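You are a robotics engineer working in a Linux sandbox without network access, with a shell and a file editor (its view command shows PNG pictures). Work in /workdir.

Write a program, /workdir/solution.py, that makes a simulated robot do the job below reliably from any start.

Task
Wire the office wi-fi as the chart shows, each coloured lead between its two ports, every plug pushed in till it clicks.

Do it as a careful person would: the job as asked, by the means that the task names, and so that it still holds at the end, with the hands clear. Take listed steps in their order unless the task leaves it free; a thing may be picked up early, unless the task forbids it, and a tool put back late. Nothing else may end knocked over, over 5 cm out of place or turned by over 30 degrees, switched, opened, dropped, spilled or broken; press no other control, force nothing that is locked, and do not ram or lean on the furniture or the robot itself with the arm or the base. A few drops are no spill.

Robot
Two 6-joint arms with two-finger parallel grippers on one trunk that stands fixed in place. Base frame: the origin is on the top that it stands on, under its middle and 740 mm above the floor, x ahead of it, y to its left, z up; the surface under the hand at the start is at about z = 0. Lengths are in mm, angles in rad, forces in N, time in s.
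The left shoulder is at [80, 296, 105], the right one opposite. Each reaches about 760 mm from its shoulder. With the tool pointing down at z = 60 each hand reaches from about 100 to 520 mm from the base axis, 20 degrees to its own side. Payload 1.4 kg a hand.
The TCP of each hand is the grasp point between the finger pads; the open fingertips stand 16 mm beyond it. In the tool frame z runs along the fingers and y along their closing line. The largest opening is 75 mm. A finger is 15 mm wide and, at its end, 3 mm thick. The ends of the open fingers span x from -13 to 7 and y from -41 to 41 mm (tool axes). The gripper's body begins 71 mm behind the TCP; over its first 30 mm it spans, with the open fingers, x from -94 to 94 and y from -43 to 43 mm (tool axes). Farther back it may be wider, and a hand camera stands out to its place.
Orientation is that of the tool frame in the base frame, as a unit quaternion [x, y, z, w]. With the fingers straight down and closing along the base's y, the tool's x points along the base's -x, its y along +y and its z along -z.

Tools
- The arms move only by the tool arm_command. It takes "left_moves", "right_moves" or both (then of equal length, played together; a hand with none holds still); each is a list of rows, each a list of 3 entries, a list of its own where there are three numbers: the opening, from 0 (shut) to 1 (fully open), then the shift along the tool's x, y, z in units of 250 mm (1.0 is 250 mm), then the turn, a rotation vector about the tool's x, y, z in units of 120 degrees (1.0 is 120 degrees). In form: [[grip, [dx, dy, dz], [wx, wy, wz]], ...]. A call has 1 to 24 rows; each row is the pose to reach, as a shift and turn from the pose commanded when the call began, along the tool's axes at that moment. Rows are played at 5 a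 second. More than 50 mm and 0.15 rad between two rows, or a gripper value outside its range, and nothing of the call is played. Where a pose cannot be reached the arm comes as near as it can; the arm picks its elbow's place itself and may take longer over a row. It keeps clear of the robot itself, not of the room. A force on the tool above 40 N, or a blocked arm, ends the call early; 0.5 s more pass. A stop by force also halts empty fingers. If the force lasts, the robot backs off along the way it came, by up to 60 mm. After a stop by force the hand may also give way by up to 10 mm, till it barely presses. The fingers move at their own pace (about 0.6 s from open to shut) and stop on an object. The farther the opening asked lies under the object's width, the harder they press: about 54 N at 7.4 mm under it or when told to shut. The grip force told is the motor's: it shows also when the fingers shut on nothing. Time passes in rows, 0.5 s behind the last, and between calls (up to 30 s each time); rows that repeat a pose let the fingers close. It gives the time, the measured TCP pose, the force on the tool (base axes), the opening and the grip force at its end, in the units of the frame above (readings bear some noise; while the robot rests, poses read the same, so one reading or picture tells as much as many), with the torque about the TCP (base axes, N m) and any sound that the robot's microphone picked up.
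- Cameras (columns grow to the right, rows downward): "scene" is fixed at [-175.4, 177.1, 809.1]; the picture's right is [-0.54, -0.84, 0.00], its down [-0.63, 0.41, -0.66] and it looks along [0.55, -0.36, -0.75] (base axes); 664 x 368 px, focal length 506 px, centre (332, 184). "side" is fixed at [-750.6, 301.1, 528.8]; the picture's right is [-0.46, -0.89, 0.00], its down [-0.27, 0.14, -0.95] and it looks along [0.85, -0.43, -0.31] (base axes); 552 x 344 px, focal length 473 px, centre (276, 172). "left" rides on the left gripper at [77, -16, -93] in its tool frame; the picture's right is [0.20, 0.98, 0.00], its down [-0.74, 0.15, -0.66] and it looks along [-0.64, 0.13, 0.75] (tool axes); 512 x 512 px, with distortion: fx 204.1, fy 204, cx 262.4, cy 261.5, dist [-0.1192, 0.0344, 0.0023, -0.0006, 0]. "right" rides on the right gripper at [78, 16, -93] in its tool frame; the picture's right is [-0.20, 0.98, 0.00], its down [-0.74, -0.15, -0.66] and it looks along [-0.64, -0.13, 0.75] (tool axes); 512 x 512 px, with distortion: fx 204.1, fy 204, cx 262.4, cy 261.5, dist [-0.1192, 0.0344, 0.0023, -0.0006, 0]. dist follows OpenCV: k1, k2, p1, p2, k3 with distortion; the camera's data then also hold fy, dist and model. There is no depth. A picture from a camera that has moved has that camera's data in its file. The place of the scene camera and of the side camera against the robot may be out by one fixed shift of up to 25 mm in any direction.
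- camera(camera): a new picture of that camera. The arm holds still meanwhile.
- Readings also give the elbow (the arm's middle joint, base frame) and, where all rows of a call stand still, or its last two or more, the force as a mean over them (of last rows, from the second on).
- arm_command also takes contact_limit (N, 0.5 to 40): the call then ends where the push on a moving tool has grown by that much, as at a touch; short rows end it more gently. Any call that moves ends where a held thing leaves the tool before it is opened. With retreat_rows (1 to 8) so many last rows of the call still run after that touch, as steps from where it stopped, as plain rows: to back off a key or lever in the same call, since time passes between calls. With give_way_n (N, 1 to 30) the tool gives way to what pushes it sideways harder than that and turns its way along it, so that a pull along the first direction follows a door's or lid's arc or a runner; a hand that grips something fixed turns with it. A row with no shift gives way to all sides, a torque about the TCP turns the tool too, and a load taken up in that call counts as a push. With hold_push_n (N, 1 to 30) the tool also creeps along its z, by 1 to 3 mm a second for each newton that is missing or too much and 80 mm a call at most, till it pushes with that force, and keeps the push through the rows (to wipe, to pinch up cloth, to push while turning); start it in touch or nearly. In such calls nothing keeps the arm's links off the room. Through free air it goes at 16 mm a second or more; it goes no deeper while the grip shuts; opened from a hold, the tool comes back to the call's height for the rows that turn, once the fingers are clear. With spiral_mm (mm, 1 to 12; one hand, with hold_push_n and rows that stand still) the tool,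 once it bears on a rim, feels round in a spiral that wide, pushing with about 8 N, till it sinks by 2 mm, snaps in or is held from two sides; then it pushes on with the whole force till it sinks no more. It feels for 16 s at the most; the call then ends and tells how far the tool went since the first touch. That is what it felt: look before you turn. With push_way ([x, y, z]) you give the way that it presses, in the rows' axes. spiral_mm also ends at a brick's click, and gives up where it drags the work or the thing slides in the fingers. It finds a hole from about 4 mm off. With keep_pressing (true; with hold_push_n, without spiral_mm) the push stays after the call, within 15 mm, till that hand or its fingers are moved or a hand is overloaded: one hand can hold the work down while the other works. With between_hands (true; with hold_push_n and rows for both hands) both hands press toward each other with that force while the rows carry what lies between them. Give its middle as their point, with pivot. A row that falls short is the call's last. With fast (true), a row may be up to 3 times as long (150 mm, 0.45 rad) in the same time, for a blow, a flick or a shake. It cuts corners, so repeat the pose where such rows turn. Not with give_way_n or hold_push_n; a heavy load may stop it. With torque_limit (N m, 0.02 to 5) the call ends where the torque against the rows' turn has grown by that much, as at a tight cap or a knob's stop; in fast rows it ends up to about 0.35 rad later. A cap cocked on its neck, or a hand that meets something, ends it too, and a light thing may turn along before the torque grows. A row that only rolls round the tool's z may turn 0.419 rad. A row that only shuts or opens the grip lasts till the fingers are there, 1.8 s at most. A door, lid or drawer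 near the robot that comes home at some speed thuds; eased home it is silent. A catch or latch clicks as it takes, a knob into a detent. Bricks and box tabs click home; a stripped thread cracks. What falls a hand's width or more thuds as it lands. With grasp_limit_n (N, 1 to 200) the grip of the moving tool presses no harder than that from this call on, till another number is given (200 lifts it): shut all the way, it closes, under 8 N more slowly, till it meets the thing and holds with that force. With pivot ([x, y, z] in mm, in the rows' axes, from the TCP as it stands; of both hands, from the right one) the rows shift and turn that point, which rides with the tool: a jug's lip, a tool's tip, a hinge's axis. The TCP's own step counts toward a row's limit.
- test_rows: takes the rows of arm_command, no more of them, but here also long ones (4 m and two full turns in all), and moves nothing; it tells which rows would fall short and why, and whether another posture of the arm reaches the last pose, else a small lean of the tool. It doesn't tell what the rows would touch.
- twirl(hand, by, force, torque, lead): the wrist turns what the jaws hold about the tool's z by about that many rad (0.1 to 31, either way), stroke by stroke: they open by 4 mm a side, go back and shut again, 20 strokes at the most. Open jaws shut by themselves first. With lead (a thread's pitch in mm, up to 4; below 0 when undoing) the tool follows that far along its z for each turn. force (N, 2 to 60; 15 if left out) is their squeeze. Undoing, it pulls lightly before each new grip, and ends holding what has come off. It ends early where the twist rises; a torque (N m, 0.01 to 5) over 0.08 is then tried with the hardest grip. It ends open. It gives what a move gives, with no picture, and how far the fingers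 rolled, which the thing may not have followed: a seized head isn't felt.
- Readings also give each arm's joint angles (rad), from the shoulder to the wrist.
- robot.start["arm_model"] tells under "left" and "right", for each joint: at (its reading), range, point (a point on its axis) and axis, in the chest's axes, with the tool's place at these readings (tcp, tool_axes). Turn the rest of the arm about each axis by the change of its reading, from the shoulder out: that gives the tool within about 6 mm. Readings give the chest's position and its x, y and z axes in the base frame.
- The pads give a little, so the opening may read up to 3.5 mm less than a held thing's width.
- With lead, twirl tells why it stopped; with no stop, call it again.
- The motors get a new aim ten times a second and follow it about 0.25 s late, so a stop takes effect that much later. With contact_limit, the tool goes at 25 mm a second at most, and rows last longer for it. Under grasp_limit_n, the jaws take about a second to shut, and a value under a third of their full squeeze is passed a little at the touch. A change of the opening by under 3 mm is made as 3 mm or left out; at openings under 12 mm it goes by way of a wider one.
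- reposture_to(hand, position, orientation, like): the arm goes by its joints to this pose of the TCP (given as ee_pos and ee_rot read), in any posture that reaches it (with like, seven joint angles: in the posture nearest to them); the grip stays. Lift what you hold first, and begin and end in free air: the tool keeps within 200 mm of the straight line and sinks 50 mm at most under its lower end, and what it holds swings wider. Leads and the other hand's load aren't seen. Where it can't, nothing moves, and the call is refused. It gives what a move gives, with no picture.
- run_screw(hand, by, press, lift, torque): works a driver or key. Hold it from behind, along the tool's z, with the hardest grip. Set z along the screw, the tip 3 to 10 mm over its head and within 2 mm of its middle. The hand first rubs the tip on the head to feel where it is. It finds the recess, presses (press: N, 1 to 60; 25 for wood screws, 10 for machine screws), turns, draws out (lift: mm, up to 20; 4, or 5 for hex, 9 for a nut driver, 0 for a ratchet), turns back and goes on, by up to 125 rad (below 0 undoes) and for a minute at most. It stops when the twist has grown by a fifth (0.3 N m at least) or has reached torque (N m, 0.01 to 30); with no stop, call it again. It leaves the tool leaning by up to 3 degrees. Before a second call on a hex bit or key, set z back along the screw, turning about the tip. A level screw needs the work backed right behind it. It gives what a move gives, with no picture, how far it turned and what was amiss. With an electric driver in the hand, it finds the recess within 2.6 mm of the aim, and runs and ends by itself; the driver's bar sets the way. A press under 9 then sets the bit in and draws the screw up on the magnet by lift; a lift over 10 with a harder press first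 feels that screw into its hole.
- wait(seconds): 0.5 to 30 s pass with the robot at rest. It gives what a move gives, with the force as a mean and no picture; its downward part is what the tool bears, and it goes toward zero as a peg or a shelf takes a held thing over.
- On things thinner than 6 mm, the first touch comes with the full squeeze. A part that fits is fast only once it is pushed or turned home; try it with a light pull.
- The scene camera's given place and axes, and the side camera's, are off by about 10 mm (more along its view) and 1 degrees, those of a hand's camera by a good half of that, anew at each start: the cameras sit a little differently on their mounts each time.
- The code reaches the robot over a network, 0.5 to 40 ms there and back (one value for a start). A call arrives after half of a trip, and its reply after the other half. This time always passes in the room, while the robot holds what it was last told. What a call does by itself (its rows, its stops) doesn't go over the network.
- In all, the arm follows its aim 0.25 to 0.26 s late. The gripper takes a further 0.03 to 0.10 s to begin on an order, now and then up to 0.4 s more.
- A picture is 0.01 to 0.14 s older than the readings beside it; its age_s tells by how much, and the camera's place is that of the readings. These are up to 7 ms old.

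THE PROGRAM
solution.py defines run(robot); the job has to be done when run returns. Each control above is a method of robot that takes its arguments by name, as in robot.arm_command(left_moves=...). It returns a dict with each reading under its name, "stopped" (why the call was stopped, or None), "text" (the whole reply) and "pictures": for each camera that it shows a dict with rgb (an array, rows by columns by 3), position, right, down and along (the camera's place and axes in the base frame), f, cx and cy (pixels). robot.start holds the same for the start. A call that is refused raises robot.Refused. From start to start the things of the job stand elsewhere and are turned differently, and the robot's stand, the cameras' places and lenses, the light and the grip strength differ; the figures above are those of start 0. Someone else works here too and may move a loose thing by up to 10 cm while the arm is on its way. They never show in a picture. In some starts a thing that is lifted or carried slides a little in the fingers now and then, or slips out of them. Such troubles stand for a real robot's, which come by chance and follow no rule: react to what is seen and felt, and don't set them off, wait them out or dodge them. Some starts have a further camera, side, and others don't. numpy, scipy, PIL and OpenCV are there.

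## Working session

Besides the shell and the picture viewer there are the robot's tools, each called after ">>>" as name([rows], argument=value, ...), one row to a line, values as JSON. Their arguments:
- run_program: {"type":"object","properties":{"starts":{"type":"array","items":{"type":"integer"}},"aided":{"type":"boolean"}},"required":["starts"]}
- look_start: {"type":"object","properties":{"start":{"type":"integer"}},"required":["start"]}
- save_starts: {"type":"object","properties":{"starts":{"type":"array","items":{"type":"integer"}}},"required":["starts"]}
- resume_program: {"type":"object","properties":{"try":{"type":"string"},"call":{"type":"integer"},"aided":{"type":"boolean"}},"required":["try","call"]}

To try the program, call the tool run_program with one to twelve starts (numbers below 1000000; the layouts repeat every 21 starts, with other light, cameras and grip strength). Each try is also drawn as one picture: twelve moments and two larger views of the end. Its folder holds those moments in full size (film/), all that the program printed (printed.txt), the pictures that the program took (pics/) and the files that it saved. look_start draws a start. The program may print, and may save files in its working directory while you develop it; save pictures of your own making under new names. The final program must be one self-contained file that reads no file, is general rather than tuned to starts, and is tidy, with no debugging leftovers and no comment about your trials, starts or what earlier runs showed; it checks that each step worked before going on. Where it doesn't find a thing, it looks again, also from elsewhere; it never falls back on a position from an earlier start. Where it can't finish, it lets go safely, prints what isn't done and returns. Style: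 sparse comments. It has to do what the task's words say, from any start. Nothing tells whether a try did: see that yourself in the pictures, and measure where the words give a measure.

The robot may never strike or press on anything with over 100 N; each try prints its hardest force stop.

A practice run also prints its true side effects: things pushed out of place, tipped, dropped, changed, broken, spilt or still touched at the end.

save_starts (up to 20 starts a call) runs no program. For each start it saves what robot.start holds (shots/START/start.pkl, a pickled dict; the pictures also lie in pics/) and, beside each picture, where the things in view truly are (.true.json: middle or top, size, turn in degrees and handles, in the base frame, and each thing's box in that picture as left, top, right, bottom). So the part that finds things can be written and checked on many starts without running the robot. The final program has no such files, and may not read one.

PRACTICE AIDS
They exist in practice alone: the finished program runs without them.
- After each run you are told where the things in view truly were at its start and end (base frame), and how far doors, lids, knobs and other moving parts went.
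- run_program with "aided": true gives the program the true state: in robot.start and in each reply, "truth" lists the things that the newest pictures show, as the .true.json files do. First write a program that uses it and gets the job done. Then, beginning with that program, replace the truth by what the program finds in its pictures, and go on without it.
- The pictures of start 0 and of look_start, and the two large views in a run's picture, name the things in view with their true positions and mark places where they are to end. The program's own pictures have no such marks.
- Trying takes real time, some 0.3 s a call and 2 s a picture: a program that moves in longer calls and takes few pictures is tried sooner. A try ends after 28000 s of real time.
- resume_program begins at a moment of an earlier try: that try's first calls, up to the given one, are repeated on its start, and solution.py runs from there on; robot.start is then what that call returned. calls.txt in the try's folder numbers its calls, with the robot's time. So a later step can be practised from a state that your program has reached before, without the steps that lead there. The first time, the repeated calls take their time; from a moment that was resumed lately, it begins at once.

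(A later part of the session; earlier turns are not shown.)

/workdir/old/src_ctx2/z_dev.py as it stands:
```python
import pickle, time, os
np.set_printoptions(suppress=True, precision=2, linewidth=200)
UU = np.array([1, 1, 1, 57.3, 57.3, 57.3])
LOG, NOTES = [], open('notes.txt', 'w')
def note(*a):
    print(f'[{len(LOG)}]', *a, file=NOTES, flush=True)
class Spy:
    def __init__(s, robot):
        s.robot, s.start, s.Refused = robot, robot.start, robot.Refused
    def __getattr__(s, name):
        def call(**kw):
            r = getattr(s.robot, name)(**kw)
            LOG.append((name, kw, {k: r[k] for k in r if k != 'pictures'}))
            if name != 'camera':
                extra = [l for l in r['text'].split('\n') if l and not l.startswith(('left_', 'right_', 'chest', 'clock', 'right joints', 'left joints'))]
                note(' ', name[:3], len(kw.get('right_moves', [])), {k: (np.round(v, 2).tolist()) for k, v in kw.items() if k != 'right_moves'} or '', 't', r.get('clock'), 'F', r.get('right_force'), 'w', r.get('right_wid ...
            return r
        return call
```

```bash
cd /workdir; cat src/e_plug.py src/z_dev.py
```

```text
# ---------------------------------------------------------------- plugs

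HALF_BODY = 13.0
BOOT_END = -25.0


def ring(x, r):
    a = np.arange(12) * np.pi / 6
    return np.c_[np.full(12, x), r * np.cos(a), r * np.sin(a)]


class Shape:
    """A plug in its own frame: the origin is the body's middle, x points to the tip, z is up when it is plugged in."""

    def __init__(self, barrel):
        self.barrel = barrel
        self.half_width, self.tip, bevel = (6.0, 23.0, 1.3) if barrel else (7.0, 26.0, 0.8)
        half = np.array([HALF_BODY, self.half_width, 6.0])
        self.body = np.vstack([cuboid(-1, 1, 1, 1) * (half - bevel * (1 - axis)) for axis in np.eye(3)])
        self.boot = np.vstack([ring(-HALF_BODY, 4.6), ring(BOOT_END, 2.7 if barrel else 3.0)])
        self.cord = np.vstack([ring(BOOT_END, 3.6), ring(BOOT_END - 14, 8.0)])
        self.nose = np.vstack([ring(HALF_BODY, 2.75), ring(self.tip, 2.75)]) if barrel else cuboid(HALF_BODY, self.tip, 5.85, 4)


SHAPES = {colour: Shape(colour == 'red') for colour in CHART}
TINT_RANGE = {'red': (0.0, 0.29), 'yellow': (0.08, 0.24), 'green': (-0.03, 0.14), 'blue': (-0.03, 0.2)}


def excess(rgb, colour):
    r, g, b = np.moveaxis(rgb, -1, 0)
    if colour == 'red':
        return r - g - np.abs(g - b)
    if colour == 'yellow':
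        return np.minimum(r, g) - b
    return g - np.maximum(r, b) if colour == 'green' else b - np.maximum(r, g)


def tint(view, colour):
    """How much of each pixel has a lead's colour, from 0 to 1."""
    if colour not in view.maps:
        rgb = cv2.GaussianBlur(view.rgb, (0, 0), 0.6)
        none, full = TINT_RANGE[colour]
        view.maps[colour] = np.clip((excess(rgb, colour) / (rgb.sum(2) + 20) - none) / (full - none), 0, 1)
    return view.maps[colour]


def foreign(view):
    """How unlike the desk's top each pixel is in hue, from 0 to 1."""
    if 'foreign' not in view.maps:
        rgb = cv2.GaussianBlur(view.rgb, (0, 0), 0.8)
        x, y = np.meshgrid(np.arange(-300, 380, 6), np.arange(-280, -10, 6))
        seen = np.stack([view.values(rgb[..., k], np.dstack([x, y, 0 * x])).ravel() for k in range(3)], 1)
        seen = seen[np.isfinite(seen[:, 0])]
        top = np.median(seen, axis=0) + 1e-3 if len(seen) else np.ones(3)
        total = rgb.sum(2, keepdims=True)
        distance = norm(rgb - total * top / top.sum(), axis=2) / (total[..., 0] + 30)
        view.maps['foreign'] = np.clip((distance - 0.035) / 0.035, 0, 1).astype(np.float32)
    return view.maps['foreign']


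def outline_bodies(colour, P):
    shape = SHAPES[colour]
    return [apply(P, part) for part in (shape.body, shape.boot, shape.nose)]


class Surround:
    """How surely something other than a plug itself lies on, or hangs over, each place of the desk round it."""
    RES, HALF, LEVEL = 1.25, 220, 3.0

    def __init__(self, views, colour, P):
        self.corner = P[:2, 3] - self.HALF
        self.x, self.y = np.meshgrid(*(self.corner[:, None] + np.arange(0, 2 * self.HALF, self.RES)))
        points = np.dstack([self.x, self.y, self.LEVEL + 0 * self.x])
        own = outline_bodies(colour, P) + [apply(P, np.vstack([ring(BOOT_END, 2), ring(BOOT_END - 8, 2)]))]
        masks = [grow(view.lens.fill(own, view.C), 3) for view in views]
        self.map = np.fmin.reduce([view.values(foreign(view), points, mask) for view, mask in zip(views, masks)]).astype(np.float32)
        if len(views) > 1:
            leads = [np.nan_to_num(view.values(np.max([tint(view, c) for c in CHART], 0), points, mask)) for view, mask in zip(views, masks)]
            lies = cv2.dilate(np.min(leads, 0), np.ones((3, 3)))
            for z in range(9, 40, 6):
                layer = np.min([self.raised(np.maximum(lead - lies, 0), view.C[:3, 3], z) for view, lead in zip(views, leads)], 0)
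                self.map = np.where(layer > 0.3, np.fmax(self.map, layer * (1 - z / 80)), self.map).astype(np.float32)
        self.soft = cv2.GaussianBlur(np.nan_to_num(self.map), (0, 0), 1.0 / self.RES)

    def raised(self, image, eye, z):
        """A map of the desk's level, redrawn as if what it shows were z high."""
        k = (eye[2] - self.LEVEL) / (eye[2] - z)
        warp = np.c_[k * np.eye(2), (1 - k) * (eye[:2] - self.corner) / self.RES]
        return cv2.warpAffine(image, warp, image.shape[::-1], flags=cv2.INTER_LINEAR | cv2.WARP_INVERSE_MAP)

    def at(self, image, points):
        return sample(image, (points[..., :2] - self.corner) / self.RES)

    def crowding(self, points):
        values = self.at(self.soft, points)
        return 1.3 * max(values.max() - 0.15, 0) + 2 * values.mean()


def follow_cord(views, colour, P):
    """Places to pinch the cord behind a lying plug, in its frame and by their station, as far as it shows on the desk."""
    at, places, gaps, turns = lying(P) @ shift(BOOT_END, 0, 3 - LYING_Z), {}, 0, np.arange(-30, 31, 3)
    for k, station in enumerate(np.arange(BOOT_END - 8, -150, -8)):
        points = np.array([apply(at @ heading((0, 0, 0), turn), [(-d, 0, 0) for d in (4, 7, 10, 13, 16)]) for turn in turns])
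        seen = np.fmin.reduce([view.values(tint(view, colour), points) for view in views])
        scores = cv2.GaussianBlur(np.nan_to_num(seen, nan=0.3).mean(1, keepdims=True), (1, 5), 0)[:, 0] - np.abs(turns) / 200
        gaps = 0 if scores.max() > 0.35 else gaps + 1
        if gaps > 2:
            break
        at = at @ heading((0, 0, 0), 0 if gaps else turns[scores.argmax()]) @ shift(-8, 0, 0)
        if not gaps and k % 2:
            places[station] = inv(lying(P)) @ at @ shift(0, 0, -2.6)
    return places


class Patch:
    """The part of a picture round a plug, to be compared with drawings of that plug."""

    def __init__(self, view, colour, pose, border=10):
        self.view, self.colour, self.shape = view, colour, SHAPES[colour]
        lens = view.lens
        uv = lens.project(apply(pose, np.vstack([self.shape.body, self.shape.boot])), view.C)
        self.corner = np.maximum(uv.min(0).astype(int) - border, 0)
        x1, y1 = np.minimum(uv.max(0).astype(int) + border + 2, [lens.w, lens.h])
        self.usable = lens.inside(uv).mean() > 0.7 and min(x1 - self.corner[0], y1 - self.corner[1]) > 6
        if not self.usable:
            return
        region = np.s_[self.corner[1]:y1, self.corner[0]:x1]
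        self.seen, self.clear = tint(view, colour)[region], 1.0 - grow(view.hidden[region], 1)
        for other in CHART:
            if other != colour:
                self.clear = self.clear * np.where(grow(tint(view, other)[region] > 0.6, 1), 0.15, 1)
        drawn = self.draw(pose)
        self.usable = (drawn * self.clear).sum() > 0.3 * drawn.sum() > 6

    def paint(self, pose, parts):
        canvas = np.zeros(np.array(self.seen.shape) * 4, np.uint8)
        for points, value in parts:
            polygon = (self.view.lens.outline(apply(pose, points), self.view.C) - self.corner + 0.5) * 4 - 0.5
            cv2.fillPoly(canvas, [np.round(np.clip(polygon, -3000, 3000) * 16).astype(np.int32)], value, shift=4)
        return cv2.resize(canvas, self.seen.shape[::-1], interpolation=cv2.INTER_AREA).astype(np.float32) / 255

    def draw(self, pose, blur=1.0):
        parts = [(self.shape.body, 255), (self.shape.boot, 255)]
        if (inv(pose) @ self.view.C)[0, 3] > HALF_BODY:
            parts.append((self.shape.nose, 0))
        return cv2.GaussianBlur(self.paint(pose, parts), (0, 0), blur)

    def weights(self, pose, drawn, band):
        return grow(drawn > 0.5, band) * self.clear * ((self.paint(pose, [(self.shape.cord, 255)]) < 0.5) | (drawn > 0.9))

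    def mismatch(self, pose):
        """The share of the plug's area that is wrong, in it or close round it."""
        drawn = self.draw(pose)
        w = self.weights(pose, drawn, max(2, round(np.sqrt(drawn.sum()) / 8)))
        error = np.maximum(np.abs(self.seen - drawn) - 0.2, 0) / 0.8
        return (w * error * np.where(self.seen > drawn, 0.7, 1)).sum() / max((w * drawn).sum(), 1)

    def doubt(self, pose):
        """The mismatch, and more where no cord leaves the boot or no bare nose stands before the body."""
        view, own = self.view, tint(self.view, self.colour)
        body = view.lens.fill([apply(pose, self.shape.body)], view.C)
        back, across = np.meshgrid(np.arange(2, 18, 2.0), np.linspace(-1, 1, 11))
        tail = apply(pose, np.dstack([BOOT_END - back, across * (1.5 + 0.45 * back), -0.15 * back]))
        cord = np.minimum(1.5 * np.fmax.reduce(view.values(own, tail, body)), 1)
        tip = apply(pose, [(self.shape.tip - x, y, 1.5) for x in (2, 4, 6) for y in (-1.5, 0, 1.5)])
        nose = view.values(foreign(view), tip, body) * (1 - view.values(own, tip, body))
        return self.mismatch(pose) + 0.1 * (1 - np.nan_to_num(cord, nan=0.5).mean()) + 0.06 * (1 - np.nan_to_num(nose, nan=0.5).mean())


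def fit_plug(patches, pose, expected, spread, blurs=(2.5, 2.5, 1.6, 1.6, 1.0, 1.0, 1.0)):
    """Refines a plug's pose; `expected` gives the pose that is likely (within `spread`) for a pose."""
    steps = (0.4, 0.4, 0.4, 0.04, 0.03, 0.03)
    for blur in blurs:
        H = np.diag(spread ** -2.0)
        g = H @ log6(inv(expected(pose)) @ pose)
        for patch in patches:
            extra = np.sqrt(blur * blur - 0.99)
            seen = cv2.GaussianBlur(patch.seen * patch.clear, (0, 0), extra) / (cv2.GaussianBlur(patch.clear, (0, 0), extra) + 1e-3)
            drawn = patch.draw(pose, blur)
            J = np.stack([(patch.draw(pose @ se3(d), blur) - patch.draw(pose @ se3(-d), blur)).ravel() / (2 * d.sum())
                          for d in np.diag(steps)], -1)
            r = (drawn - seen).ravel()
            w = patch.weights(pose, drawn, round(2 * blur)).ravel() / (0.2 ** 2 + r * r)
            H, g = H + J.T @ (J * w[:, None]) / 2, g + J.T @ (w * r) / 2
        step = -np.linalg.solve(H, g)
        pose = pose @ se3(step * min(1.3, 4 / max(norm(step[:3]), 15 * norm(step[3:]), 1e-6)))
    return pose


LYING_SPREAD = np.array([30, 30, 1.2, 0.03, 0.06, 1.0])
LYING_Z = 6.1


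def lying(pose):
    """The nearest pose flat on the desk."""
    return heading((*pose[:2, 3], LYING_Z), yaw_of(pose))


def find_plugs(view, colour):
    """The loose plugs of a colour that a picture shows on the desk: (doubt, pose), best first."""
    reach = min(2.6 * view.C[2, 3] + 60, 330)
    x, y = np.meshgrid(view.C[0, 3] + np.arange(-reach, reach, 1.25), np.arange(min(view.C[1, 3] - reach, -50), 70, 1.25))
    flat = sample(np.clip(2 * tint(view, colour) - 0.5, 0, 1) * (1 - view.hidden), view.lens.project(np.dstack([x, y, 7 + 0 * x]), view.C))
    disc = cv2.getStructuringElement(cv2.MORPH_ELLIPSE, (11, 11)).astype(np.float32)
    solid = cv2.filter2D(flat, -1, disc / disc.sum())
    solid = (solid > 0.72) * (solid + 0.5 * cv2.GaussianBlur(flat, (0, 0), 7)) * (np.hypot(x - view.C[0, 3], y - view.C[1, 3]) < reach)
    found = []
    for _ in range(5):
        k = np.unravel_index(solid.argmax(), solid.shape)
        if solid[k] <= 0:
            break
        solid[np.hypot(x - x[k], y - y[k]) < 9] = 0
        starts = [heading((x[k], y[k], LYING_Z), yaw) @ shift(along, 0, 0) for yaw in range(0, 360, 20) for along in (-4, 4)]
        wide = Patch(view, colour, starts[0], round(32 * view.lens.f[0] / norm(starts[0][:3, 3] - view.C[:3, 3])))
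        if not wide.usable:
            continue
        starts.sort(key=wide.mismatch)
        fits = []
        for pose in (starts[0], next(s for s in starts if abs(wrap(yaw_of(s) - yaw_of(starts[0]))) > 130)):
            patch = Patch(view, colour, pose, 14)
            if patch.usable:
                pose = fit_plug([patch], pose, lying, LYING_SPREAD * [1, 1, 0.3, 0.3, 0.3, 1], (3.5, 2.5, 2.5, 1.6, 1.6))
                pose = fit_plug([patch], pose, lying, LYING_SPREAD, (1.0, 1.0, 1.0))
                fits.append((patch.doubt(pose), pose))
        doubt, pose = min(fits, key=first, default=(1, None))
        if doubt < 0.24 and all(norm(pose[:2, 3] - other[:2, 3]) > 10 for _, other in found):
            found.append((doubt, pose))
            local = apply(inv(pose), np.dstack([x, y, 6 + 0 * x]))
            solid[(np.abs(local[..., 0] + 4) < 24) & (np.abs(local[..., 1]) < 9)] = 0
    return sorted(found, key=first)[:2]


def rim(points, eye, spacing=1.6):
    """Points along the outline of a convex body as seen from the eye, and the outline's direction there."""
    ahead = points.mean(0) - eye
    right = np.cross(ahead, np.eye(3)[np.abs(ahead).argmin()])
    c = (points - eye) @ np.array([right, np.cross(ahead, right), ahead]).T
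    corners = points[cv2.convexHull((c[:, :2] / c[:, 2:]).astype(np.float32), returnPoints=False)[:, 0]]
    at, along = [np.zeros((0, 3))], [np.zeros((0, 3))]
    for a, b in zip(corners, np.roll(corners, -1, 0)):
        n = int(norm(b - a) / spacing)
        if n > 2:
            at.append(a + (b - a) * np.linspace(0, 1, n + 1)[1:-1, None])
            along.append(np.tile((b - a) / norm(b - a), (n - 1, 1)))
    return np.vstack(at), np.vstack(along)


def plug_edges(view, colour, pose, reach):
    """Points on a plug's outline, the pixels where its colour ends near them, the inward normals and weights."""
    lens, C, shape, eye = view.lens, view.C, SHAPES[colour], (inv(pose) @ view.C)[:3, 3]
    covered = grow(view.hidden | np.any([tint(view, other) > 0.6 for other in CHART if other != colour], 0), 1)
    parts = []
    for part, others in ((shape.body, [shape.boot, shape.cord] + [shape.nose] * int(eye[0] > HALF_BODY)), (shape.boot, [shape.body])):
        points, along = rim(part, eye)
        at = lens.project(apply(pose, points), C)
        d = lens.project(apply(pose, points + 0.1 * along), C) - at
        normals = np.c_[-d[:, 1], d[:, 0]] / norm(d, axis=1)[:, None]
        normals *= np.sign(((lens.project(apply(pose, part.mean(0)), C) - at) * normals).sum(1))[:, None]
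        blind = covered | lens.fill([apply(pose, p) for p in others], C)
        free = lens.inside(at, 6) & (sample(blind, at - 2 * normals) == 0) & (sample(blind, at) == 0)
        parts.append((points[free], at[free], normals[free]))
    points, at, normals = map(np.vstack, zip(*parts))
    image = cv2.GaussianBlur(excess(view.rgb, colour), (0, 0), 0.7)
    offset, rise = find_edges(image, at, normals, reach)
    at = at + offset[:, None] * normals
    alone = sample(image, at - 2.5 * normals) < 0.4 * sample(image, at + 2.5 * normals)
    return points, at, normals, np.clip(rise / 12, 0, 1) ** 2 * alone * (np.abs(offset) < reach - 0.3)


def trace_plug(views, colour, pose):
    """Fits a lying plug to its edges. Each picture may be shifted a little, and all edges blurred in or out."""
    n = 7 + 2 * len(views)
    prior, extra = np.r_[30, 30, 2.0, 0.04, 0.2, 1.0, 0.3, [0.7] * (n - 7)] ** -2.0, np.zeros(n - 6)
    for reach in (3, 2, 2):
        edges = [plug_edges(view, colour, pose, reach) for view in views]
        for _ in range(3):
            H, g = np.diag(prior), prior * np.r_[log6(inv(lying(pose)) @ pose), extra]
            for k, (view, (points, at, normals, weight)) in enumerate(zip(views, edges)):
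                J = np.zeros((len(points), n))
                r, J[:, :6] = jacobian(lambda v: ((view.lens.project(apply(pose @ se3(v), points), view.C) - at) * normals).sum(1), 6)
                J[:, 6], J[:, 7 + 2 * k:9 + 2 * k] = 1, normals
                r = r + J[:, 6:] @ extra
                w = weight / (0.35 ** 2 + r * r) / 2
                H, g = H + J.T @ (J * w[:, None]), g + J.T @ (w * r)
            step = -np.linalg.solve(H, g)
            pose, extra = pose @ se3(step[:6]), extra + step[6:]
    return pose


def refit(views, colour, pose):
    """A lying plug's pose from several pictures, and its doubt in each of them; nan where it can't be seen."""
    patches = [Patch(view, colour, pose, 12) for view in views]
    usable = [patch for patch in patches if patch.usable]
    if usable:
        pose = fit_plug(usable, pose, lying, LYING_SPREAD * [1, 1, len(usable), 1, len(usable), 1])
    doubts = np.array([patch.doubt(pose) if patch.usable else np.nan for patch in patches])
    sharp = [view for view, doubt in zip(views, doubts) if doubt < 0.5]
    return trace_plug(sharp, colour, pose) if sharp else pose, doubts


def confirm_plugs(views, colour, sightings):
    """Those of the sighted plugs that the pictures agree on, best first."""
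    tried, fits = [], []
    for P in sightings:
        if all(norm(P[:2, 3] - Q[:2, 3]) > 5 or abs(wrap(yaw_of(P) - yaw_of(Q))) > 25 for Q in tried):
            tried.append(P)
            pose, doubts = refit(views, colour, P)
            doubts = np.nan_to_num(doubts, nan=0.3)
            fits.append(((doubts.min() + doubts.mean()) / 2, pose))
    plugs = []
    for doubt, P in sorted(fits, key=first):
        note('  confirm', round(float(doubt), 2), P[:3, 3], Rotation.from_matrix(P[:3, :3]).as_euler('ZYX', degrees=True))  #D
        if doubt < 0.28 and all(norm(P[:2, 3] - Q[:2, 3]) > 10 for Q in plugs):
            plugs.append(P)
    return plugs[:2]


def held_slip(view, colour, P):
    """How a plug has slid and swung between the pads, from its front, heel and ridge; in its own frame."""
    rgb, half, (none, full) = cv2.GaussianBlur(view.rgb, (0, 0), 0.8), SHAPES[colour].half_width, TINT_RANGE[colour]
    hue = np.maximum(excess(rgb, colour) / (rgb.sum(2) + 30) - 0.7 * max(none, 0), 0) / full
    light = np.log(rgb.max(2) + 10)
    rise, pitch = np.meshgrid(np.arange(-6, 6.1, 0.25), np.arange(-24, 24.1))
    cos, sin = np.cos(np.radians(pitch))[..., None], np.sin(np.radians(pitch))[..., None]

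    def line(image, x, across, z):
        points = np.stack(np.broadcast_arrays(x * cos + z * sin, across, z * cos - x * sin + rise[..., None]), -1)
        uv = view.lens.project(apply(P, points), view.C)
        return sample(image, uv.reshape(len(rise), -1, 2)).reshape(uv.shape[:-1]).mean(-1)

    def border(x, across, z):
        inner = np.min([line(hue, x, across, z - np.sign(z) * d) for d in (0.9, 2.2, 3.5)], 0)
        return np.maximum(inner - line(hue, x, across, z + np.sign(z) * 0.9), 0) / (inner + 0.15)

    middle, end = np.linspace(-3, 3, 5), HALF_BODY - 0.4
    front = border(end, middle, 6)
    heel = np.maximum(*(border(-end, side * (half - np.array([1.2, 1.8, 2.4])), -6) for side in (-1, 1)))
    ridge = np.tanh(2.5 * np.maximum(line(light, 0.4 - end, middle, 5.4) - line(light, 0.4 - end, middle, 7.2), 0))
    edges = front + heel + 0.7 * ridge
    k = np.unravel_index((edges - (rise / 12) ** 2 - (pitch / 46) ** 2).argmax(), rise.shape)
    size = (rise[k] + 0.3) ** 2 + (pitch[k] / 2.2) ** 2
    trust = (edges[k] > 1.0) * size / (size + 1)
    note('  slip', rise[k], pitch[k], 'edges', round(float(edges[k]), 2))  #D
    return heading((0, 0, trust * (rise[k] + 0.3)), 0, trust * pitch[k])


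def standing_out(view, colour, S):
    """How far a plug stands out from its seat: inf if there is none in the port, None if the picture doesn't tell."""
    patch = Patch(view, colour, S @ shift(-5, 0, 0), 22)
    if not patch.usable:
        return None
    mismatch, out = min((patch.mismatch(S @ shift(-out, y, z)), out) for out in range(-1, 13) for y in (-1, 0, 1) for z in (-1.5, 0))
    note('  standing out', colour, out, round(float(mismatch), 2))  #D
    return out if mismatch < 0.4 else np.inf
import pickle, time, os
np.set_printoptions(suppress=True, precision=2, linewidth=250)
LOG, KEPT, NOTES = [], [], open('notes.txt', 'w')
def note(*a):
    print(f'[{len(LOG)}]', *a, file=NOTES, flush=True)
def keep(view, job):
    d = {k: v for k, v in vars(view).items() if k not in ('lens', 'grey', 'maps', 'hand', 'hidden', 'rgb')}
    d['png'] = cv2.imencode('.png', view.rgb.astype(np.uint8))[1]; d['call'] = len(LOG)
    if job:
        d['hidden'] = np.packbits(view.hidden); d['held'] = job.held and (job.held.colour, job.held.G); d['mount'] = job.hand.calibration.mount; d['seated'] = dict(job.seated)
        d['base'] = job.hand.base; d['truth'] = LOG[-1][2].get('truth')
        note('    view', len(KEPT), 'marks', len(view.points), 'tool', numbers_of(view.tool), 'res', job.hand.residue)
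    KEPT.append(d)
def save(job):
    cal = job.hand.calibration
    pickle.dump((LOG, cal.__dict__ | {'views': None, 'chain': cal.chain.__dict__, 'lens': None, 'decals': None}, KEPT, None), open('log.pkl', 'wb'))
    note('cpu', time.process_time())
class Spy:
    def __init__(s, robot):
        s.robot, s.start, s.Refused = robot, robot.start, robot.Refused
    def __getattr__(s, name):
        def call(**kw):
            r = getattr(s.robot, name)(**kw)
            LOG.append((name, kw, {k: r[k] for k in r if k != 'pictures'}))
            if name != 'camera':
                extra = [l[:150] for l in r['text'].split('\n') if l and not l.startswith(('left_', 'right_', 'chest', 'clock', 'right joints', 'left joints', 'stops so far'))]
                note('       ', name[:3], len(kw.get('right_moves', [])), 't', r.get('clock'), 'w', r.get('right_width'), *extra)
            return r
        return call
def guarded(job):
    try:
        job.work()
        job.attempt(job.park)
    except Exception:
        import traceback
        note('CRASH', traceback.format_exc())
        raise
    finally:
        save(job)
```

```bash
cd /workdir; cat src/a_geom.py src/b_cam.py; sed -n 1,60p src/c_row.py; cat tools/sm.py tools/build.sh tools/ed.py
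```

```text
"""Wires the office wi-fi with the right arm and its hand camera.

Lengths are in mm. The desk frame has its origin under the middle of the router's front:
x runs along the row of boxes, y into their fronts, z up.
"""
from itertools import islice, product
from operator import itemgetter

import cv2
import numpy as np
from scipy.ndimage import map_coordinates
from scipy.spatial.transform import Rotation

inv = np.linalg.inv
norm = np.linalg.norm
first = itemgetter(0)


# ---------------------------------------------------------------- geometry

def rotm(v):
    return cv2.Rodrigues(np.asarray(v, float))[0]


def rotv(R):
    return Rotation.from_matrix(R).as_rotvec()


def frame(R=None, p=(0, 0, 0)):
    T = np.eye(4)
    if R is not None:
        T[:3, :3] = R
    T[:3, 3] = p
    return T


def shift(*p):
    return frame(None, p)


def se3(v):
    return frame(rotm(v[3:6]), v[:3])


def log6(T):
    return np.r_[T[:3, 3], rotv(T[:3, :3])]


def apply(T, P):
    return np.asarray(P, float) @ T[:3, :3].T + T[:3, 3]


def heading(p, yaw, pitch=0.0, roll=0.0):
    """A frame at p whose x points along yaw and pitch degrees below the level."""
    return frame(Rotation.from_euler('ZYX', [yaw, pitch, roll], degrees=True).as_matrix(), p)


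def tool_pose(p, yaw, lean):
    """Fingers down, leaning by so many degrees so that they point toward yaw."""
    return heading(p, yaw, 180.0 - lean)


def yaw_of(T):
    return np.degrees(np.arctan2(T[1, 0], T[0, 0]))


def wrap(a):
    return (a + 180.0) % 360.0 - 180.0


def cuboid(x0, x1, half_y, half_z):
    return np.array([[x, y, z] for x in (x0, x1) for y in (-half_y, half_y) for z in (-half_z, half_z)], float)


# Folded further, the arm meets its own base.
TIGHTEST_ELBOW = 2.6


class Chain:
    """The arm's nominal kinematics in the base frame."""

    def __init__(self, start):
        model = start['arm_model']['right']
        chest = frame(np.array(start['chest axes']).T, start['chest position'])
        self.used = [i for i, a in enumerate(model['axis']) if norm(a) > 0.5]
        self.zero = np.array(model['at'])[self.used]
        self.range = np.array(model['range'])[self.used]
        self.range[2, 1] = min(self.range[2, 1], TIGHTEST_ELBOW)
        self.points = apply(chest, np.array(model['point'])[self.used])
        axes = np.array(model['axis'])[self.used] @ chest[:3, :3].T
        self.axes = axes / norm(axes, axis=1)[:, None]
        self.tool = chest @ frame(Rotation.from_matrix(np.array(model['tool_axes']).T).as_matrix(), model['tcp'])

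    def links(self, q):
        A, points, axes = np.eye(4), np.empty((6, 3)), np.empty((6, 3))
        for i in range(6):
            points[i], axes[i] = A[:3, :3] @ self.points[i] + A[:3, 3], A[:3, :3] @ self.axes[i]
            R = rotm(self.axes[i] * (q[i] - self.zero[i]))
            A = A @ frame(R, self.points[i] - R @ self.points[i])
        return A @ self.tool, points, axes

    def fk(self, q):
        return self.links(q)[0]

    def ik(self, T, q):
        q = np.array(q, float)
        for _ in range(40):
            M, points, axes = self.links(q)
            e = np.r_[T[:3, 3] - M[:3, 3], 200 * rotv(T[:3, :3] @ M[:3, :3].T)]
            if norm(e) < 0.05:
                return q
            J = np.vstack([np.cross(axes, M[:3, 3] - points).T, 200 * axes.T])
            step = np.linalg.solve(J.T @ J + 25 * np.eye(6), J.T @ e)
            q += step * min(1.0, 0.5 / np.abs(step).max())
        return None

    def seed(self, T):
        """Joint angles near those of the elbow-up posture that reaches T."""
        def azimuth(p):
            return np.arctan2(*(p - self.points[0])[1::-1])

        q = self.zero.copy()
        q[0] += (azimuth(T[:3, 3]) - azimuth(self.tool[:3, 3])) * self.axes[0, 2]
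        turn = self.fk(q)[:3, :3].T @ T[:3, :3]
        spin = np.arctan2(turn[1, 0] - turn[0, 1], turn[0, 0] + turn[1, 1])
        q[5] += spin * np.sign(self.axes[5] @ self.tool[:3, 2])
        return q

    def margin(self, q):
        return np.minimum(q - self.range[:, 0], self.range[:, 1] - q).min()


# ---------------------------------------------------------------- camera and fingers

# Corners of a finger in the tool frame; y counts outward from its pad.
FINGER = np.array([[7.8, 24.6, -62.1], [6.0, 24.3, -51.0], [5.8, 7.5, -10.6], [5.6, 2.7, 16.5],
                   [5.5, 0, 16.5], [-6.9, 0, 16.7], [-37.4, 0, -23.3], [-80, 0, -62], [8, 0, -64]])
FINGER_EDGES = [(0, 1, 4), (1, 2, 14), (2, 3, 6), (3, 4, 1), (4, 5, 2), (5, 6, 16)]


def finger(side, width):
    return np.c_[FINGER[:, 0], side * (width / 2 + FINGER[:, 1]), FINGER[:, 2]]


class Lens:
    def __init__(self, picture):
        self.f = np.array([picture['f'], picture.get('fy', picture['f'])])
        self.c = np.array([picture['cx'], picture['cy']]) - 0.5
        self.dist = np.array(picture.get('dist', [0] * 5), float)
        self.h, self.w = picture['rgb'].shape[:2]
        K = np.array([[self.f[0], 0, self.c[0]], [0, self.f[1], self.c[1]], [0, 0, 1]])
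        grid = np.stack(np.meshgrid(np.arange(self.w), np.arange(self.h)), -1).astype(float)
        flat = cv2.undistortPointsIter(grid.reshape(-1, 1, 2), K, self.dist, None, None, (3, 30, 1e-6))
        self.rays = np.dstack([flat.reshape(self.h, self.w, 2), np.ones((self.h, self.w))])

    def project(self, P, C):
        c = (np.asarray(P, float) - C[:3, 3]) @ C[:3, :3]
        depth = np.maximum(c[..., 2], 0.2 * norm(c, axis=-1) + 1e-6)
        x, y = c[..., 0] / depth, c[..., 1] / depth
        k1, k2, p1, p2, k3 = self.dist
        r2 = x * x + y * y
        g = 1 + r2 * (k1 + r2 * (k2 + r2 * k3))
        return np.stack([x * g + 2 * p1 * x * y + p2 * (r2 + 2 * x * x),
                         y * g + p1 * (r2 + 2 * y * y) + 2 * p2 * x * y], -1) * self.f + self.c

    def inside(self, uv, border=0):
        return ((uv >= border) & (uv <= np.array([self.w, self.h]) - 1 - border)).all(-1)

    def outline(self, P, C):
        """The picture of a convex body, as a polygon."""
        c = (P - C[:3, 3]) @ C[:3, :3]
        order = cv2.convexHull((c[:, :2] / np.maximum(c[:, 2:], 1)).astype(np.float32), returnPoints=False)[:, 0]
        A, B = P[order], P[np.roll(order, -1)]
        u = np.linspace(0, 1, 5, endpoint=False)[None, :, None]
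        return self.project((A[:, None] * (1 - u) + B[:, None] * u).reshape(-1, 3), C)

    def fill(self, bodies, C):
        mask = np.zeros((self.h, self.w), np.uint8)
        for P in bodies:
            cv2.fillPoly(mask, [np.round(np.clip(self.outline(P, C), -2000, 2000) * 16).astype(np.int32)], 1, shift=4)
        return mask


def sample(image, uv):
    uv = uv.astype(np.float32)
    if not uv.size:
        return np.zeros(uv.shape[:-1])
    if uv.ndim == 2:
        return cv2.remap(image, uv[None, :, 0], uv[None, :, 1], cv2.INTER_LINEAR)[0]
    return cv2.remap(image, uv[..., 0], uv[..., 1], cv2.INTER_LINEAR)


def grow(mask, r):
    return cv2.dilate(mask.astype(np.uint8), cv2.getStructuringElement(cv2.MORPH_ELLIPSE, (2 * r + 1,) * 2))


def hand_mask(lens, mount, width):
    bodies = [finger(-1, width), finger(1, width), cuboid(-90, 10, 50 + width / 6, 12) - [0, 0, 75],
              cuboid(-80, -5, 36, 45) - [0, 0, 125]]
    return lens.fill(bodies, mount)


def find_edges(image, at, normals, reach):
    """Offsets along the normals of the steepest rise of the image, and the size of that rise."""
    steps = np.arange(-reach - 1, reach + 1.01, 0.25)
    X = at[:, None] + steps[None, :, None] * normals[:, None]
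    profile = map_coordinates(image, [X[..., 1], X[..., 0]], order=1, mode='nearest')
    rise = profile[:, 8:] - profile[:, :-8]
    k, i = np.clip(rise.argmax(1), 1, rise.shape[1] - 2), np.arange(len(at))
    a, b, c = rise[i, k - 1], rise[i, k], rise[i, k + 1]
    return steps[k + 4] + 0.25 * np.clip((a - c) / (2 * (a - 2 * b + c) - 1e-9), -1, 1), b


def jacobian(f, n, steps=(0.01, 0.01, 0.01, 1e-4, 1e-4, 1e-4)):
    f0 = f(np.zeros(n))
    return f0, np.stack([(f(np.eye(n)[i] * steps[i]) - f0) / steps[i] for i in range(n)], -1)


MOUNT_SPREAD = np.array([4.0, 4.0, 7.0, 0.008, 0.008, 0.008])


def fit_mount(lens, nominal, greys, width):
    """The camera's true place in the tool frame, from the fingers' outline; also its information matrix."""
    image = cv2.GaussianBlur(np.percentile(greys, 75, axis=0), (0, 0), 0.7)
    points, along = [], []
    for side in (-1, 1):
        Q = finger(side, width)
        for a, b, n in FINGER_EDGES[side < 0:]:
            points += [Q[a] + (Q[b] - Q[a]) * (k + 1) / (n + 1) for k in range(n)]
            along += [(Q[b] - Q[a]) * -side * 0.01] * n
    points, along = np.array(points), np.array(along)

    def outline(v):
        at = lens.project(points, nominal @ se3(v))
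        d = lens.project(points + along, nominal @ se3(v)) - at
        return at, np.c_[d[:, 1], -d[:, 0]] / norm(d, axis=1)[:, None]

    def contrast(v):
        at, normals = outline(v)
        return np.minimum(sample(soft, at + 2 * normals) - sample(soft, at - 2 * normals), 0.4).sum()

    soft = cv2.GaussianBlur(np.log(image + 15).astype(np.float32), (0, 0), 1.5)
    v = max((np.array([x, y, z, 0, 0, 0.0]) for x in range(-12, 13, 2) for y in range(-12, 13, 2)
             for z in range(-18, 19, 6)), key=contrast)
    for reach in (6, 4, 3, 2, 2, 2):
        at, normals = outline(v)
        offset, rise = find_edges(image, at, normals, reach)
        target = at + offset[:, None] * normals
        for _ in range(3):
            r, J = jacobian(lambda d: ((outline(v + d)[0] - target) * normals).sum(1), 6)
            w = (rise > 8) / ((0.15 * reach) ** 2 + r * r)
            H = J.T @ (J * w[:, None])
            v -= np.linalg.solve(H + np.diag(MOUNT_SPREAD ** -2), J.T @ (w * r) + v / MOUNT_SPREAD ** 2)
    return v, H / 2 + np.diag(MOUNT_SPREAD ** -2)


# ---------------------------------------------------------------- the row of boxes

PORT_Z = 38.0
# name: (x, label, height of its letters, light letters, round)
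PORTS = {
    'power unit 12 V OUT': (-320, '12 V OUT', 7.1, True, True),
    'fibre modem LAN': (-200, 'LAN', 11.7, False, False),
    'router 12 V IN': (-81, '12 V IN', 8.95, True, True),
    'router WAN': (-27, 'WAN', 11.7, True, False),
    'router LAN 1': (27, 'LAN 1', 10.4, True, False),
    'router LAN 2': (81, 'LAN 2', 10.3, True, False),
    'access point LAN': (200, 'LAN', 11.7, False, False),
    'print server LAN': (330, 'LAN', 11.7, False, False),
}
CHART = {
    'yellow': ('fibre modem LAN', 'router WAN'),
    'red': ('power unit 12 V OUT', 'router 12 V IN'),
    'blue': ('access point LAN', 'router LAN 1'),
    'green': ('print server LAN', 'router LAN 2'),
}
# middle, half width, depth
BOXES = [(-320, 35, 85), (-200, 55, 85), (0, 115, 105), (200, 55, 85), (330, 45, 75)]
BOX_HEIGHT = 72.0


def arc(x, y, rx, ry, a0, a1):
    return [(x + rx * np.cos(a), y + ry * np.sin(a)) for a in np.radians(np.linspace(a0, a1, 14))]


# Bold capitals 688 high: advance, and strokes as (thickness, path).
GLYPHS = {
    ' ': (278, []),
    'L': (611, [(144, [(139, -99), (139, 787)]), (111, [(139, 55), (530, 55)])]),
    'A': (722, [(138, [(60, -99), (361, 740), (662, -99)]), (108, [(200, 230), (520, 230)])]),
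    'N': (722, [(128, [(131, -99), (131, 787)]), (128, [(591, -99), (591, 787)]), (140, [(150, 688), (570, 0)])]),
    'W': (944, [(140, [(50, 787), (265, 0), (473, 688), (680, 0), (895, 787)])]),
    'V': (667, [(140, [(45, 787), (334, 0), (622, 787)])]),
    'I': (278, [(144, [(139, -99), (139, 787)])]),
    'O': (778, [(132, arc(389, 344, 280, 290, 0, 360))]),
    'U': (722, [(136, [(132, 787)] + arc(359, 260, 227, 205, 180, 360) + [(586, 787)])]),
    'T': (611, [(144, [(305, -99), (305, 640)]), (111, [(60, 633), (550, 633)])]),
    'E': (667, [(144, [(139, -99), (139, 787)])] + [(111, [(139, y), (560, y)]) for y in (55, 347, 633)]),
    'R': (722, [(144, [(139, -99), (139, 787)]), (150, [(400, 290), (670, -99)]),
                (120, [(139, 630)] + arc(400, 473, 185, 157, 90, -90) + [(139, 316)])]),
    '1': (556, [(138, [(302, 50), (302, 787)]), (102, [(110, 51), (480, 51)]), (100, [(110, 575), (260, 660)])]),
    '2': (556, [(120, arc(275, 490, 165, 145, 170, -35) + [(105, 100), (100, 55), (460, 55)])]),
}
DECAL_RES = 0.25


class Decal:
    """A printed mark on a box: a picture of it in the x-y plane of its frame."""

    def __init__(self, name, pose, image):
        self.name, self.pose, self.image = name, pose, image.astype(np.float32)
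        self.half = np.array(image.shape[::-1]) * DECAL_RES / 2
        self.corners = apply(pose, np.c_[np.array([[-1, -1], [1, -1], [1, 1], [-1, 1]]) * self.half, np.zeros(4)])


def lettering(text, height):
import sys,re,glob,os
# one-line story per run
for run in sorted(glob.glob('/workdir/runs/'+sys.argv[1]), key=lambda r:(r.split('/')[-1][:3], int(r.split('start')[-1]))):
    if not os.path.exists(run+'/notes.txt'): continue
    out=[]; t=0; view=0
    for l in open(run+'/notes.txt'):
        m=re.match(r'\[(\d+)\]\s+(.*)',l)
        if not m: continue
        s=m[2]
        if x:=re.search(r' t ([\d.]+) w',s): t=float(x[1])
        if x:=re.match(r'view (\d+)',s): view=int(x[1])+1
        if s.startswith('STEP'): out.append(f'| {s[5:6].upper()}{view}')
        elif s.startswith('option'): pass
        elif s.startswith('gripped'):
            w=float(s.split()[-1]); out.append(f'w{w:.0f}' if not (12.3<w<13.6 or 10.4<w<11.6) else '')
        elif s.startswith('spot '): out.append('lay')
        elif s.startswith('captured'): k=s.split()[-1]; out.append('' if k=='0' else f't{k}')
        elif s.startswith('pressed'): out.append('' if '24' in s else 'p')
        elif s.startswith('SEATED'): out.append('OK' if s.endswith('True') else 'held?')
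        elif s.startswith('SETBACK'): out.append('!'+s[8:].replace('the ','')[:28]+'!')
        elif s.startswith('INSPECT'):
            o,b=s.split()[-2:]
            if not (b=='True' and o in ('-1','0','1')): out.append(f'[{s[8:]}]')
        elif s.startswith('CRASH'): out.append('CRASH')
        if 'heard' in s and 'pop' in s: out.append('POP')
        if 'heard' in s and 'thud' in s: out.append('THUD')
        if 'stopped' in s and 'force' in s: out.append('FORCE')
    print(run.split('/')[-1], f'{t:.0f}s', re.sub(' +',' ',' '.join(out)))
#!/bin/bash
# usage: build.sh [extra files...]  -> solution.py from src/[a-v]_*.py + extras
cd /workdir/src; cat [a-v]_*.py "$@" > ../solution.py; python -m py_compile ../solution.py && echo built $(wc -l < ../solution.py)
def edit(path, *pairs):
    p='/workdir/src/'+path; s=open(p).read()
    for a,b in zip(pairs[::2],pairs[1::2]):
        if isinstance(a,tuple):
            i=s.index(a[0]); j=s.index(a[1],i) if a[1] else len(s); s=s[:i]+b+s[j:]
        else:
            assert s.count(a)>=1,(path,a); s=s.replace(a,b)
    open(p,'w').write(s)
```

```bash
cd /workdir; python tools/sm.py '01[23]*'; ls runs | tail -20; cat tools/lib.py; cat tools/tr.py; cat tools/ev.sh tools/nt.sh tools/vw.py; df -h /workdir | tail -1
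```

```text
013_start0 897s | Y0 OK | R11 !plug did not go home! lay | R16 !plug did not go home! lay | R21 OK | Y27 w3 lay | Y32 POP w2 lay [fibre modem LAN inf True] | Y39 w16 lay | Y43 t1 OK | Y49 w17 lay | R54 lay | R61 lay | R65 lay | R69 OK | G75 OK | B81 lay | B85 OK | B92 lay | B98 t4 p p OK | G105 t5 OK [router WAN inf False] | Y120 !no room for hand at plug! | Y124 w7 lay | Y128 !no room for hand at plug! | Y131 !fingers met something on the! | Y134 w16 lay [router WAN inf False] | Y145 w7 lay | Y150 w16 lay [router LAN 1 2 True] | Y161 lay | Y166 w17 lay | Y170 !fingers met something on the! [fibre modem LAN 2 True] [router WAN inf False]
013_start2 437s | Y0 OK | R11 OK | Y17 OK | R24 lay | R28 OK | G34 lay | G38 t3 OK | B45 t1 OK | B51 t2 OK | G59 lay | G69 OK [router WAN 2 True]
004_start0
004_start12
004_start19
005_start0
006_start0
007_start0
008_start0
009_start0
010_start0
010_start1
010_start2
011_start0
011_start1
011_start2
011_start3
011_start4
011_start5
012_start2
013_start0
013_start2
import sys,pickle,time,os
sys.path.insert(0,'/workdir/tools')
from mont import mont
for n in sorted(os.listdir('/workdir/src')):
    if n[1]=='_' and n[0]<'w' and n.endswith('.py'): exec(compile(open('/workdir/src/'+n).read(),n,'exec'))
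np.set_printoptions(suppress=True,precision=2,linewidth=200)
U=np.array([1,1,1,57.3,57.3,57.3])
def rpose(r): return frame(Rotation.from_quat(r['right_ee_rot']).as_matrix(),r['right_ee_pos'])
def note(*a):
    if os.environ.get('V'): print(*a)
VERBOSE=False
def overlay(v,colour,pose,half=40,k=4,img=None,C=None,more=()):
    lens=v.lens; C=v.C if C is None else C
    S=SHAPES[colour]; c=lens.project(pose[:3,3],C); o=np.round(c).astype(int)-half
    im=(np.clip(v.rgb/200,0,1)**.7*255).astype(np.uint8) if img is None else np.dstack([np.uint8(img*255)]*3)
    im=np.pad(im,((200,200),(200,200),(0,0)))[max(o[1]+200,0):,max(o[0]+200,0):][:2*half,:2*half]
    im=cv2.resize(im,None,fx=k,fy=k,interpolation=cv2.INTER_CUBIC)[...,::-1].copy()
    for pose,col in [(pose,(255,0,255))][:more is not None]+[(m,(255,255,0)) for m in more or ()]:
        for P in (S.body,S.boot,S.nose): cv2.polylines(im,[np.int32(((lens.outline(apply(pose,P),C)-o+.5)*k-.5)*16)],True,col,1,cv2.LINE_AA,4)
    return im
def bright(v): return (np.clip(v.rgb/200,0,1)**.7*255).astype(np.uint8)[...,::-1].copy()
class Views:
    def __init__(s,vs,lens,cal): s.vs,s.lens,s.cal=vs,lens,cal
    def __len__(s): return len(s.vs)
    def __getitem__(s,i):
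        d=s.vs[i]; v=View.__new__(View); v.__dict__=dict(d); v.lens=s.lens; v.maps={}
        v.rgb=(cv2.imdecode(d['png'],1) if 'png' in d else d['rgb']).astype(np.float32); v.grey=v.rgb.mean(2)
        v.mount=d.get('mount',s.cal.mount); v.hand=hand_mask(s.lens,v.mount,v.width)
        v.hidden=np.unpackbits(d['hidden']).reshape(512,512) if 'hidden' in d else v.hand
        return v
def loadrun(run):
    import json,glob
    run=glob.glob(f'/workdir/runs/{run}')[0]
    LOG,cd,vs,extra=pickle.load(open(f'{run}/log.pkl','rb'))
    j=json.load(open(sorted(glob.glob(f'{run}/pics/*_right.json'))[0])); j['rgb']=np.zeros((512,512,3)); lens=Lens(j)
    cal=Calibration.__new__(Calibration); cal.__dict__=cd; ch=Chain.__new__(Chain); ch.__dict__=cd['chain']; cal.chain=ch; cal.lens=lens; cal.decals=make_decals()
    return LOG,cal,Views(vs,lens,cal)
def fakehand(cal):
    arm=Arm.__new__(Arm); arm.chain=cal.chain; arm.q=cal.chain.zero; arm.slack=np.zeros(6); arm.pose=arm.aim=cal.chain.fk(arm.q); arm.width=arm.opening=60
    return Hand(arm,cal)
def euler(T): return Rotation.from_matrix(T[:3,:3]).as_euler('ZYX',degrees=True)
def true_plug(v,colour,P):
    """nearest true plug: desk centre, yaw, tilt, raw"""
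    best=None
    for t in v.truth or []:
        if t['name']==colour+' plug':
            c=apply(v.base,t['centre']); d=norm(c[:2]-P[:2,3])
            if best is None or d<best[0]: best=(d,c,t)
    return best
from lib import *
# tr.py RUN colour a b : true plug places (desk frame) over the views
LOG,cal,V=loadrun(sys.argv[1]); c=sys.argv[2]; last=None
for i in range(int(sys.argv[3]),min(int(sys.argv[4]),len(V))):
    d=V.vs[i]
    if not d.get('truth'): continue
    s=sorted((*np.round(apply(d['base'],t['centre'])).astype(int).tolist(),int(wrap(t.get('turn',t.get('turn_deg',0))+135))) for t in d['truth'] if t['name']==c+' plug')
    if s and (last is None or len(s)!=len(last) or np.abs(np.array(s)-last).max()>4): print(i,s,'held' if d['held'] else ''); last=np.array(s)
#!/bin/bash
# key events of a run
grep -E "STEP|SETBACK|captured|SEATED|  spot |  gripped|stopped|cpu|out of reach|INSPECT|CRASH|pop" /workdir/runs/$1/notes.txt | sed -E 's/ +/ /g' | cut -c1-${2:-150}
#!/bin/bash
awk -F'[][]' -v a=$2 -v b=$3 '$2>=a && $2<=b' /workdir/runs/$1/notes.txt | grep -vE "^\[[0-9]+\] +arm [0-9]+ t [0-9.]+ w [0-9.]+ *$" | sed -E "s/ +/ /g; s/array//g; s/'(station|turn|lean|opening|aside|direct|pose|tilt)': //g" | cut -c1-${4:-170}
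from lib import *
# vw.py RUN i,j,k [crop]
LOG,cal,V=loadrun(sys.argv[1]); ids=[int(a) for a in sys.argv[2].split(',')]
ims=[]
for i in ids:
    im=bright(V[i])
    if len(sys.argv)>3:
        y0,y1,x0,x1,k=map(float,sys.argv[3].split(',')); im=cv2.resize(im[int(y0):int(y1),int(x0):int(x1)],None,fx=k,fy=k,interpolation=cv2.INTER_CUBIC)
    cv2.putText(im,str(i),(5,18),0,0.6,(255,255,255),2); ims.append(im)
n=min(len(ids),max(1,1560//ims[0].shape[1]))
while len(ims)%n: ims.append(ims[0]*0)
cv2.imwrite('/workdir/view/a.png',np.vstack([np.hstack(ims[k:k+n]) for k in range(0,len(ims),n)]))
/dev/vda        252G  3.0G   79G   4% /
```

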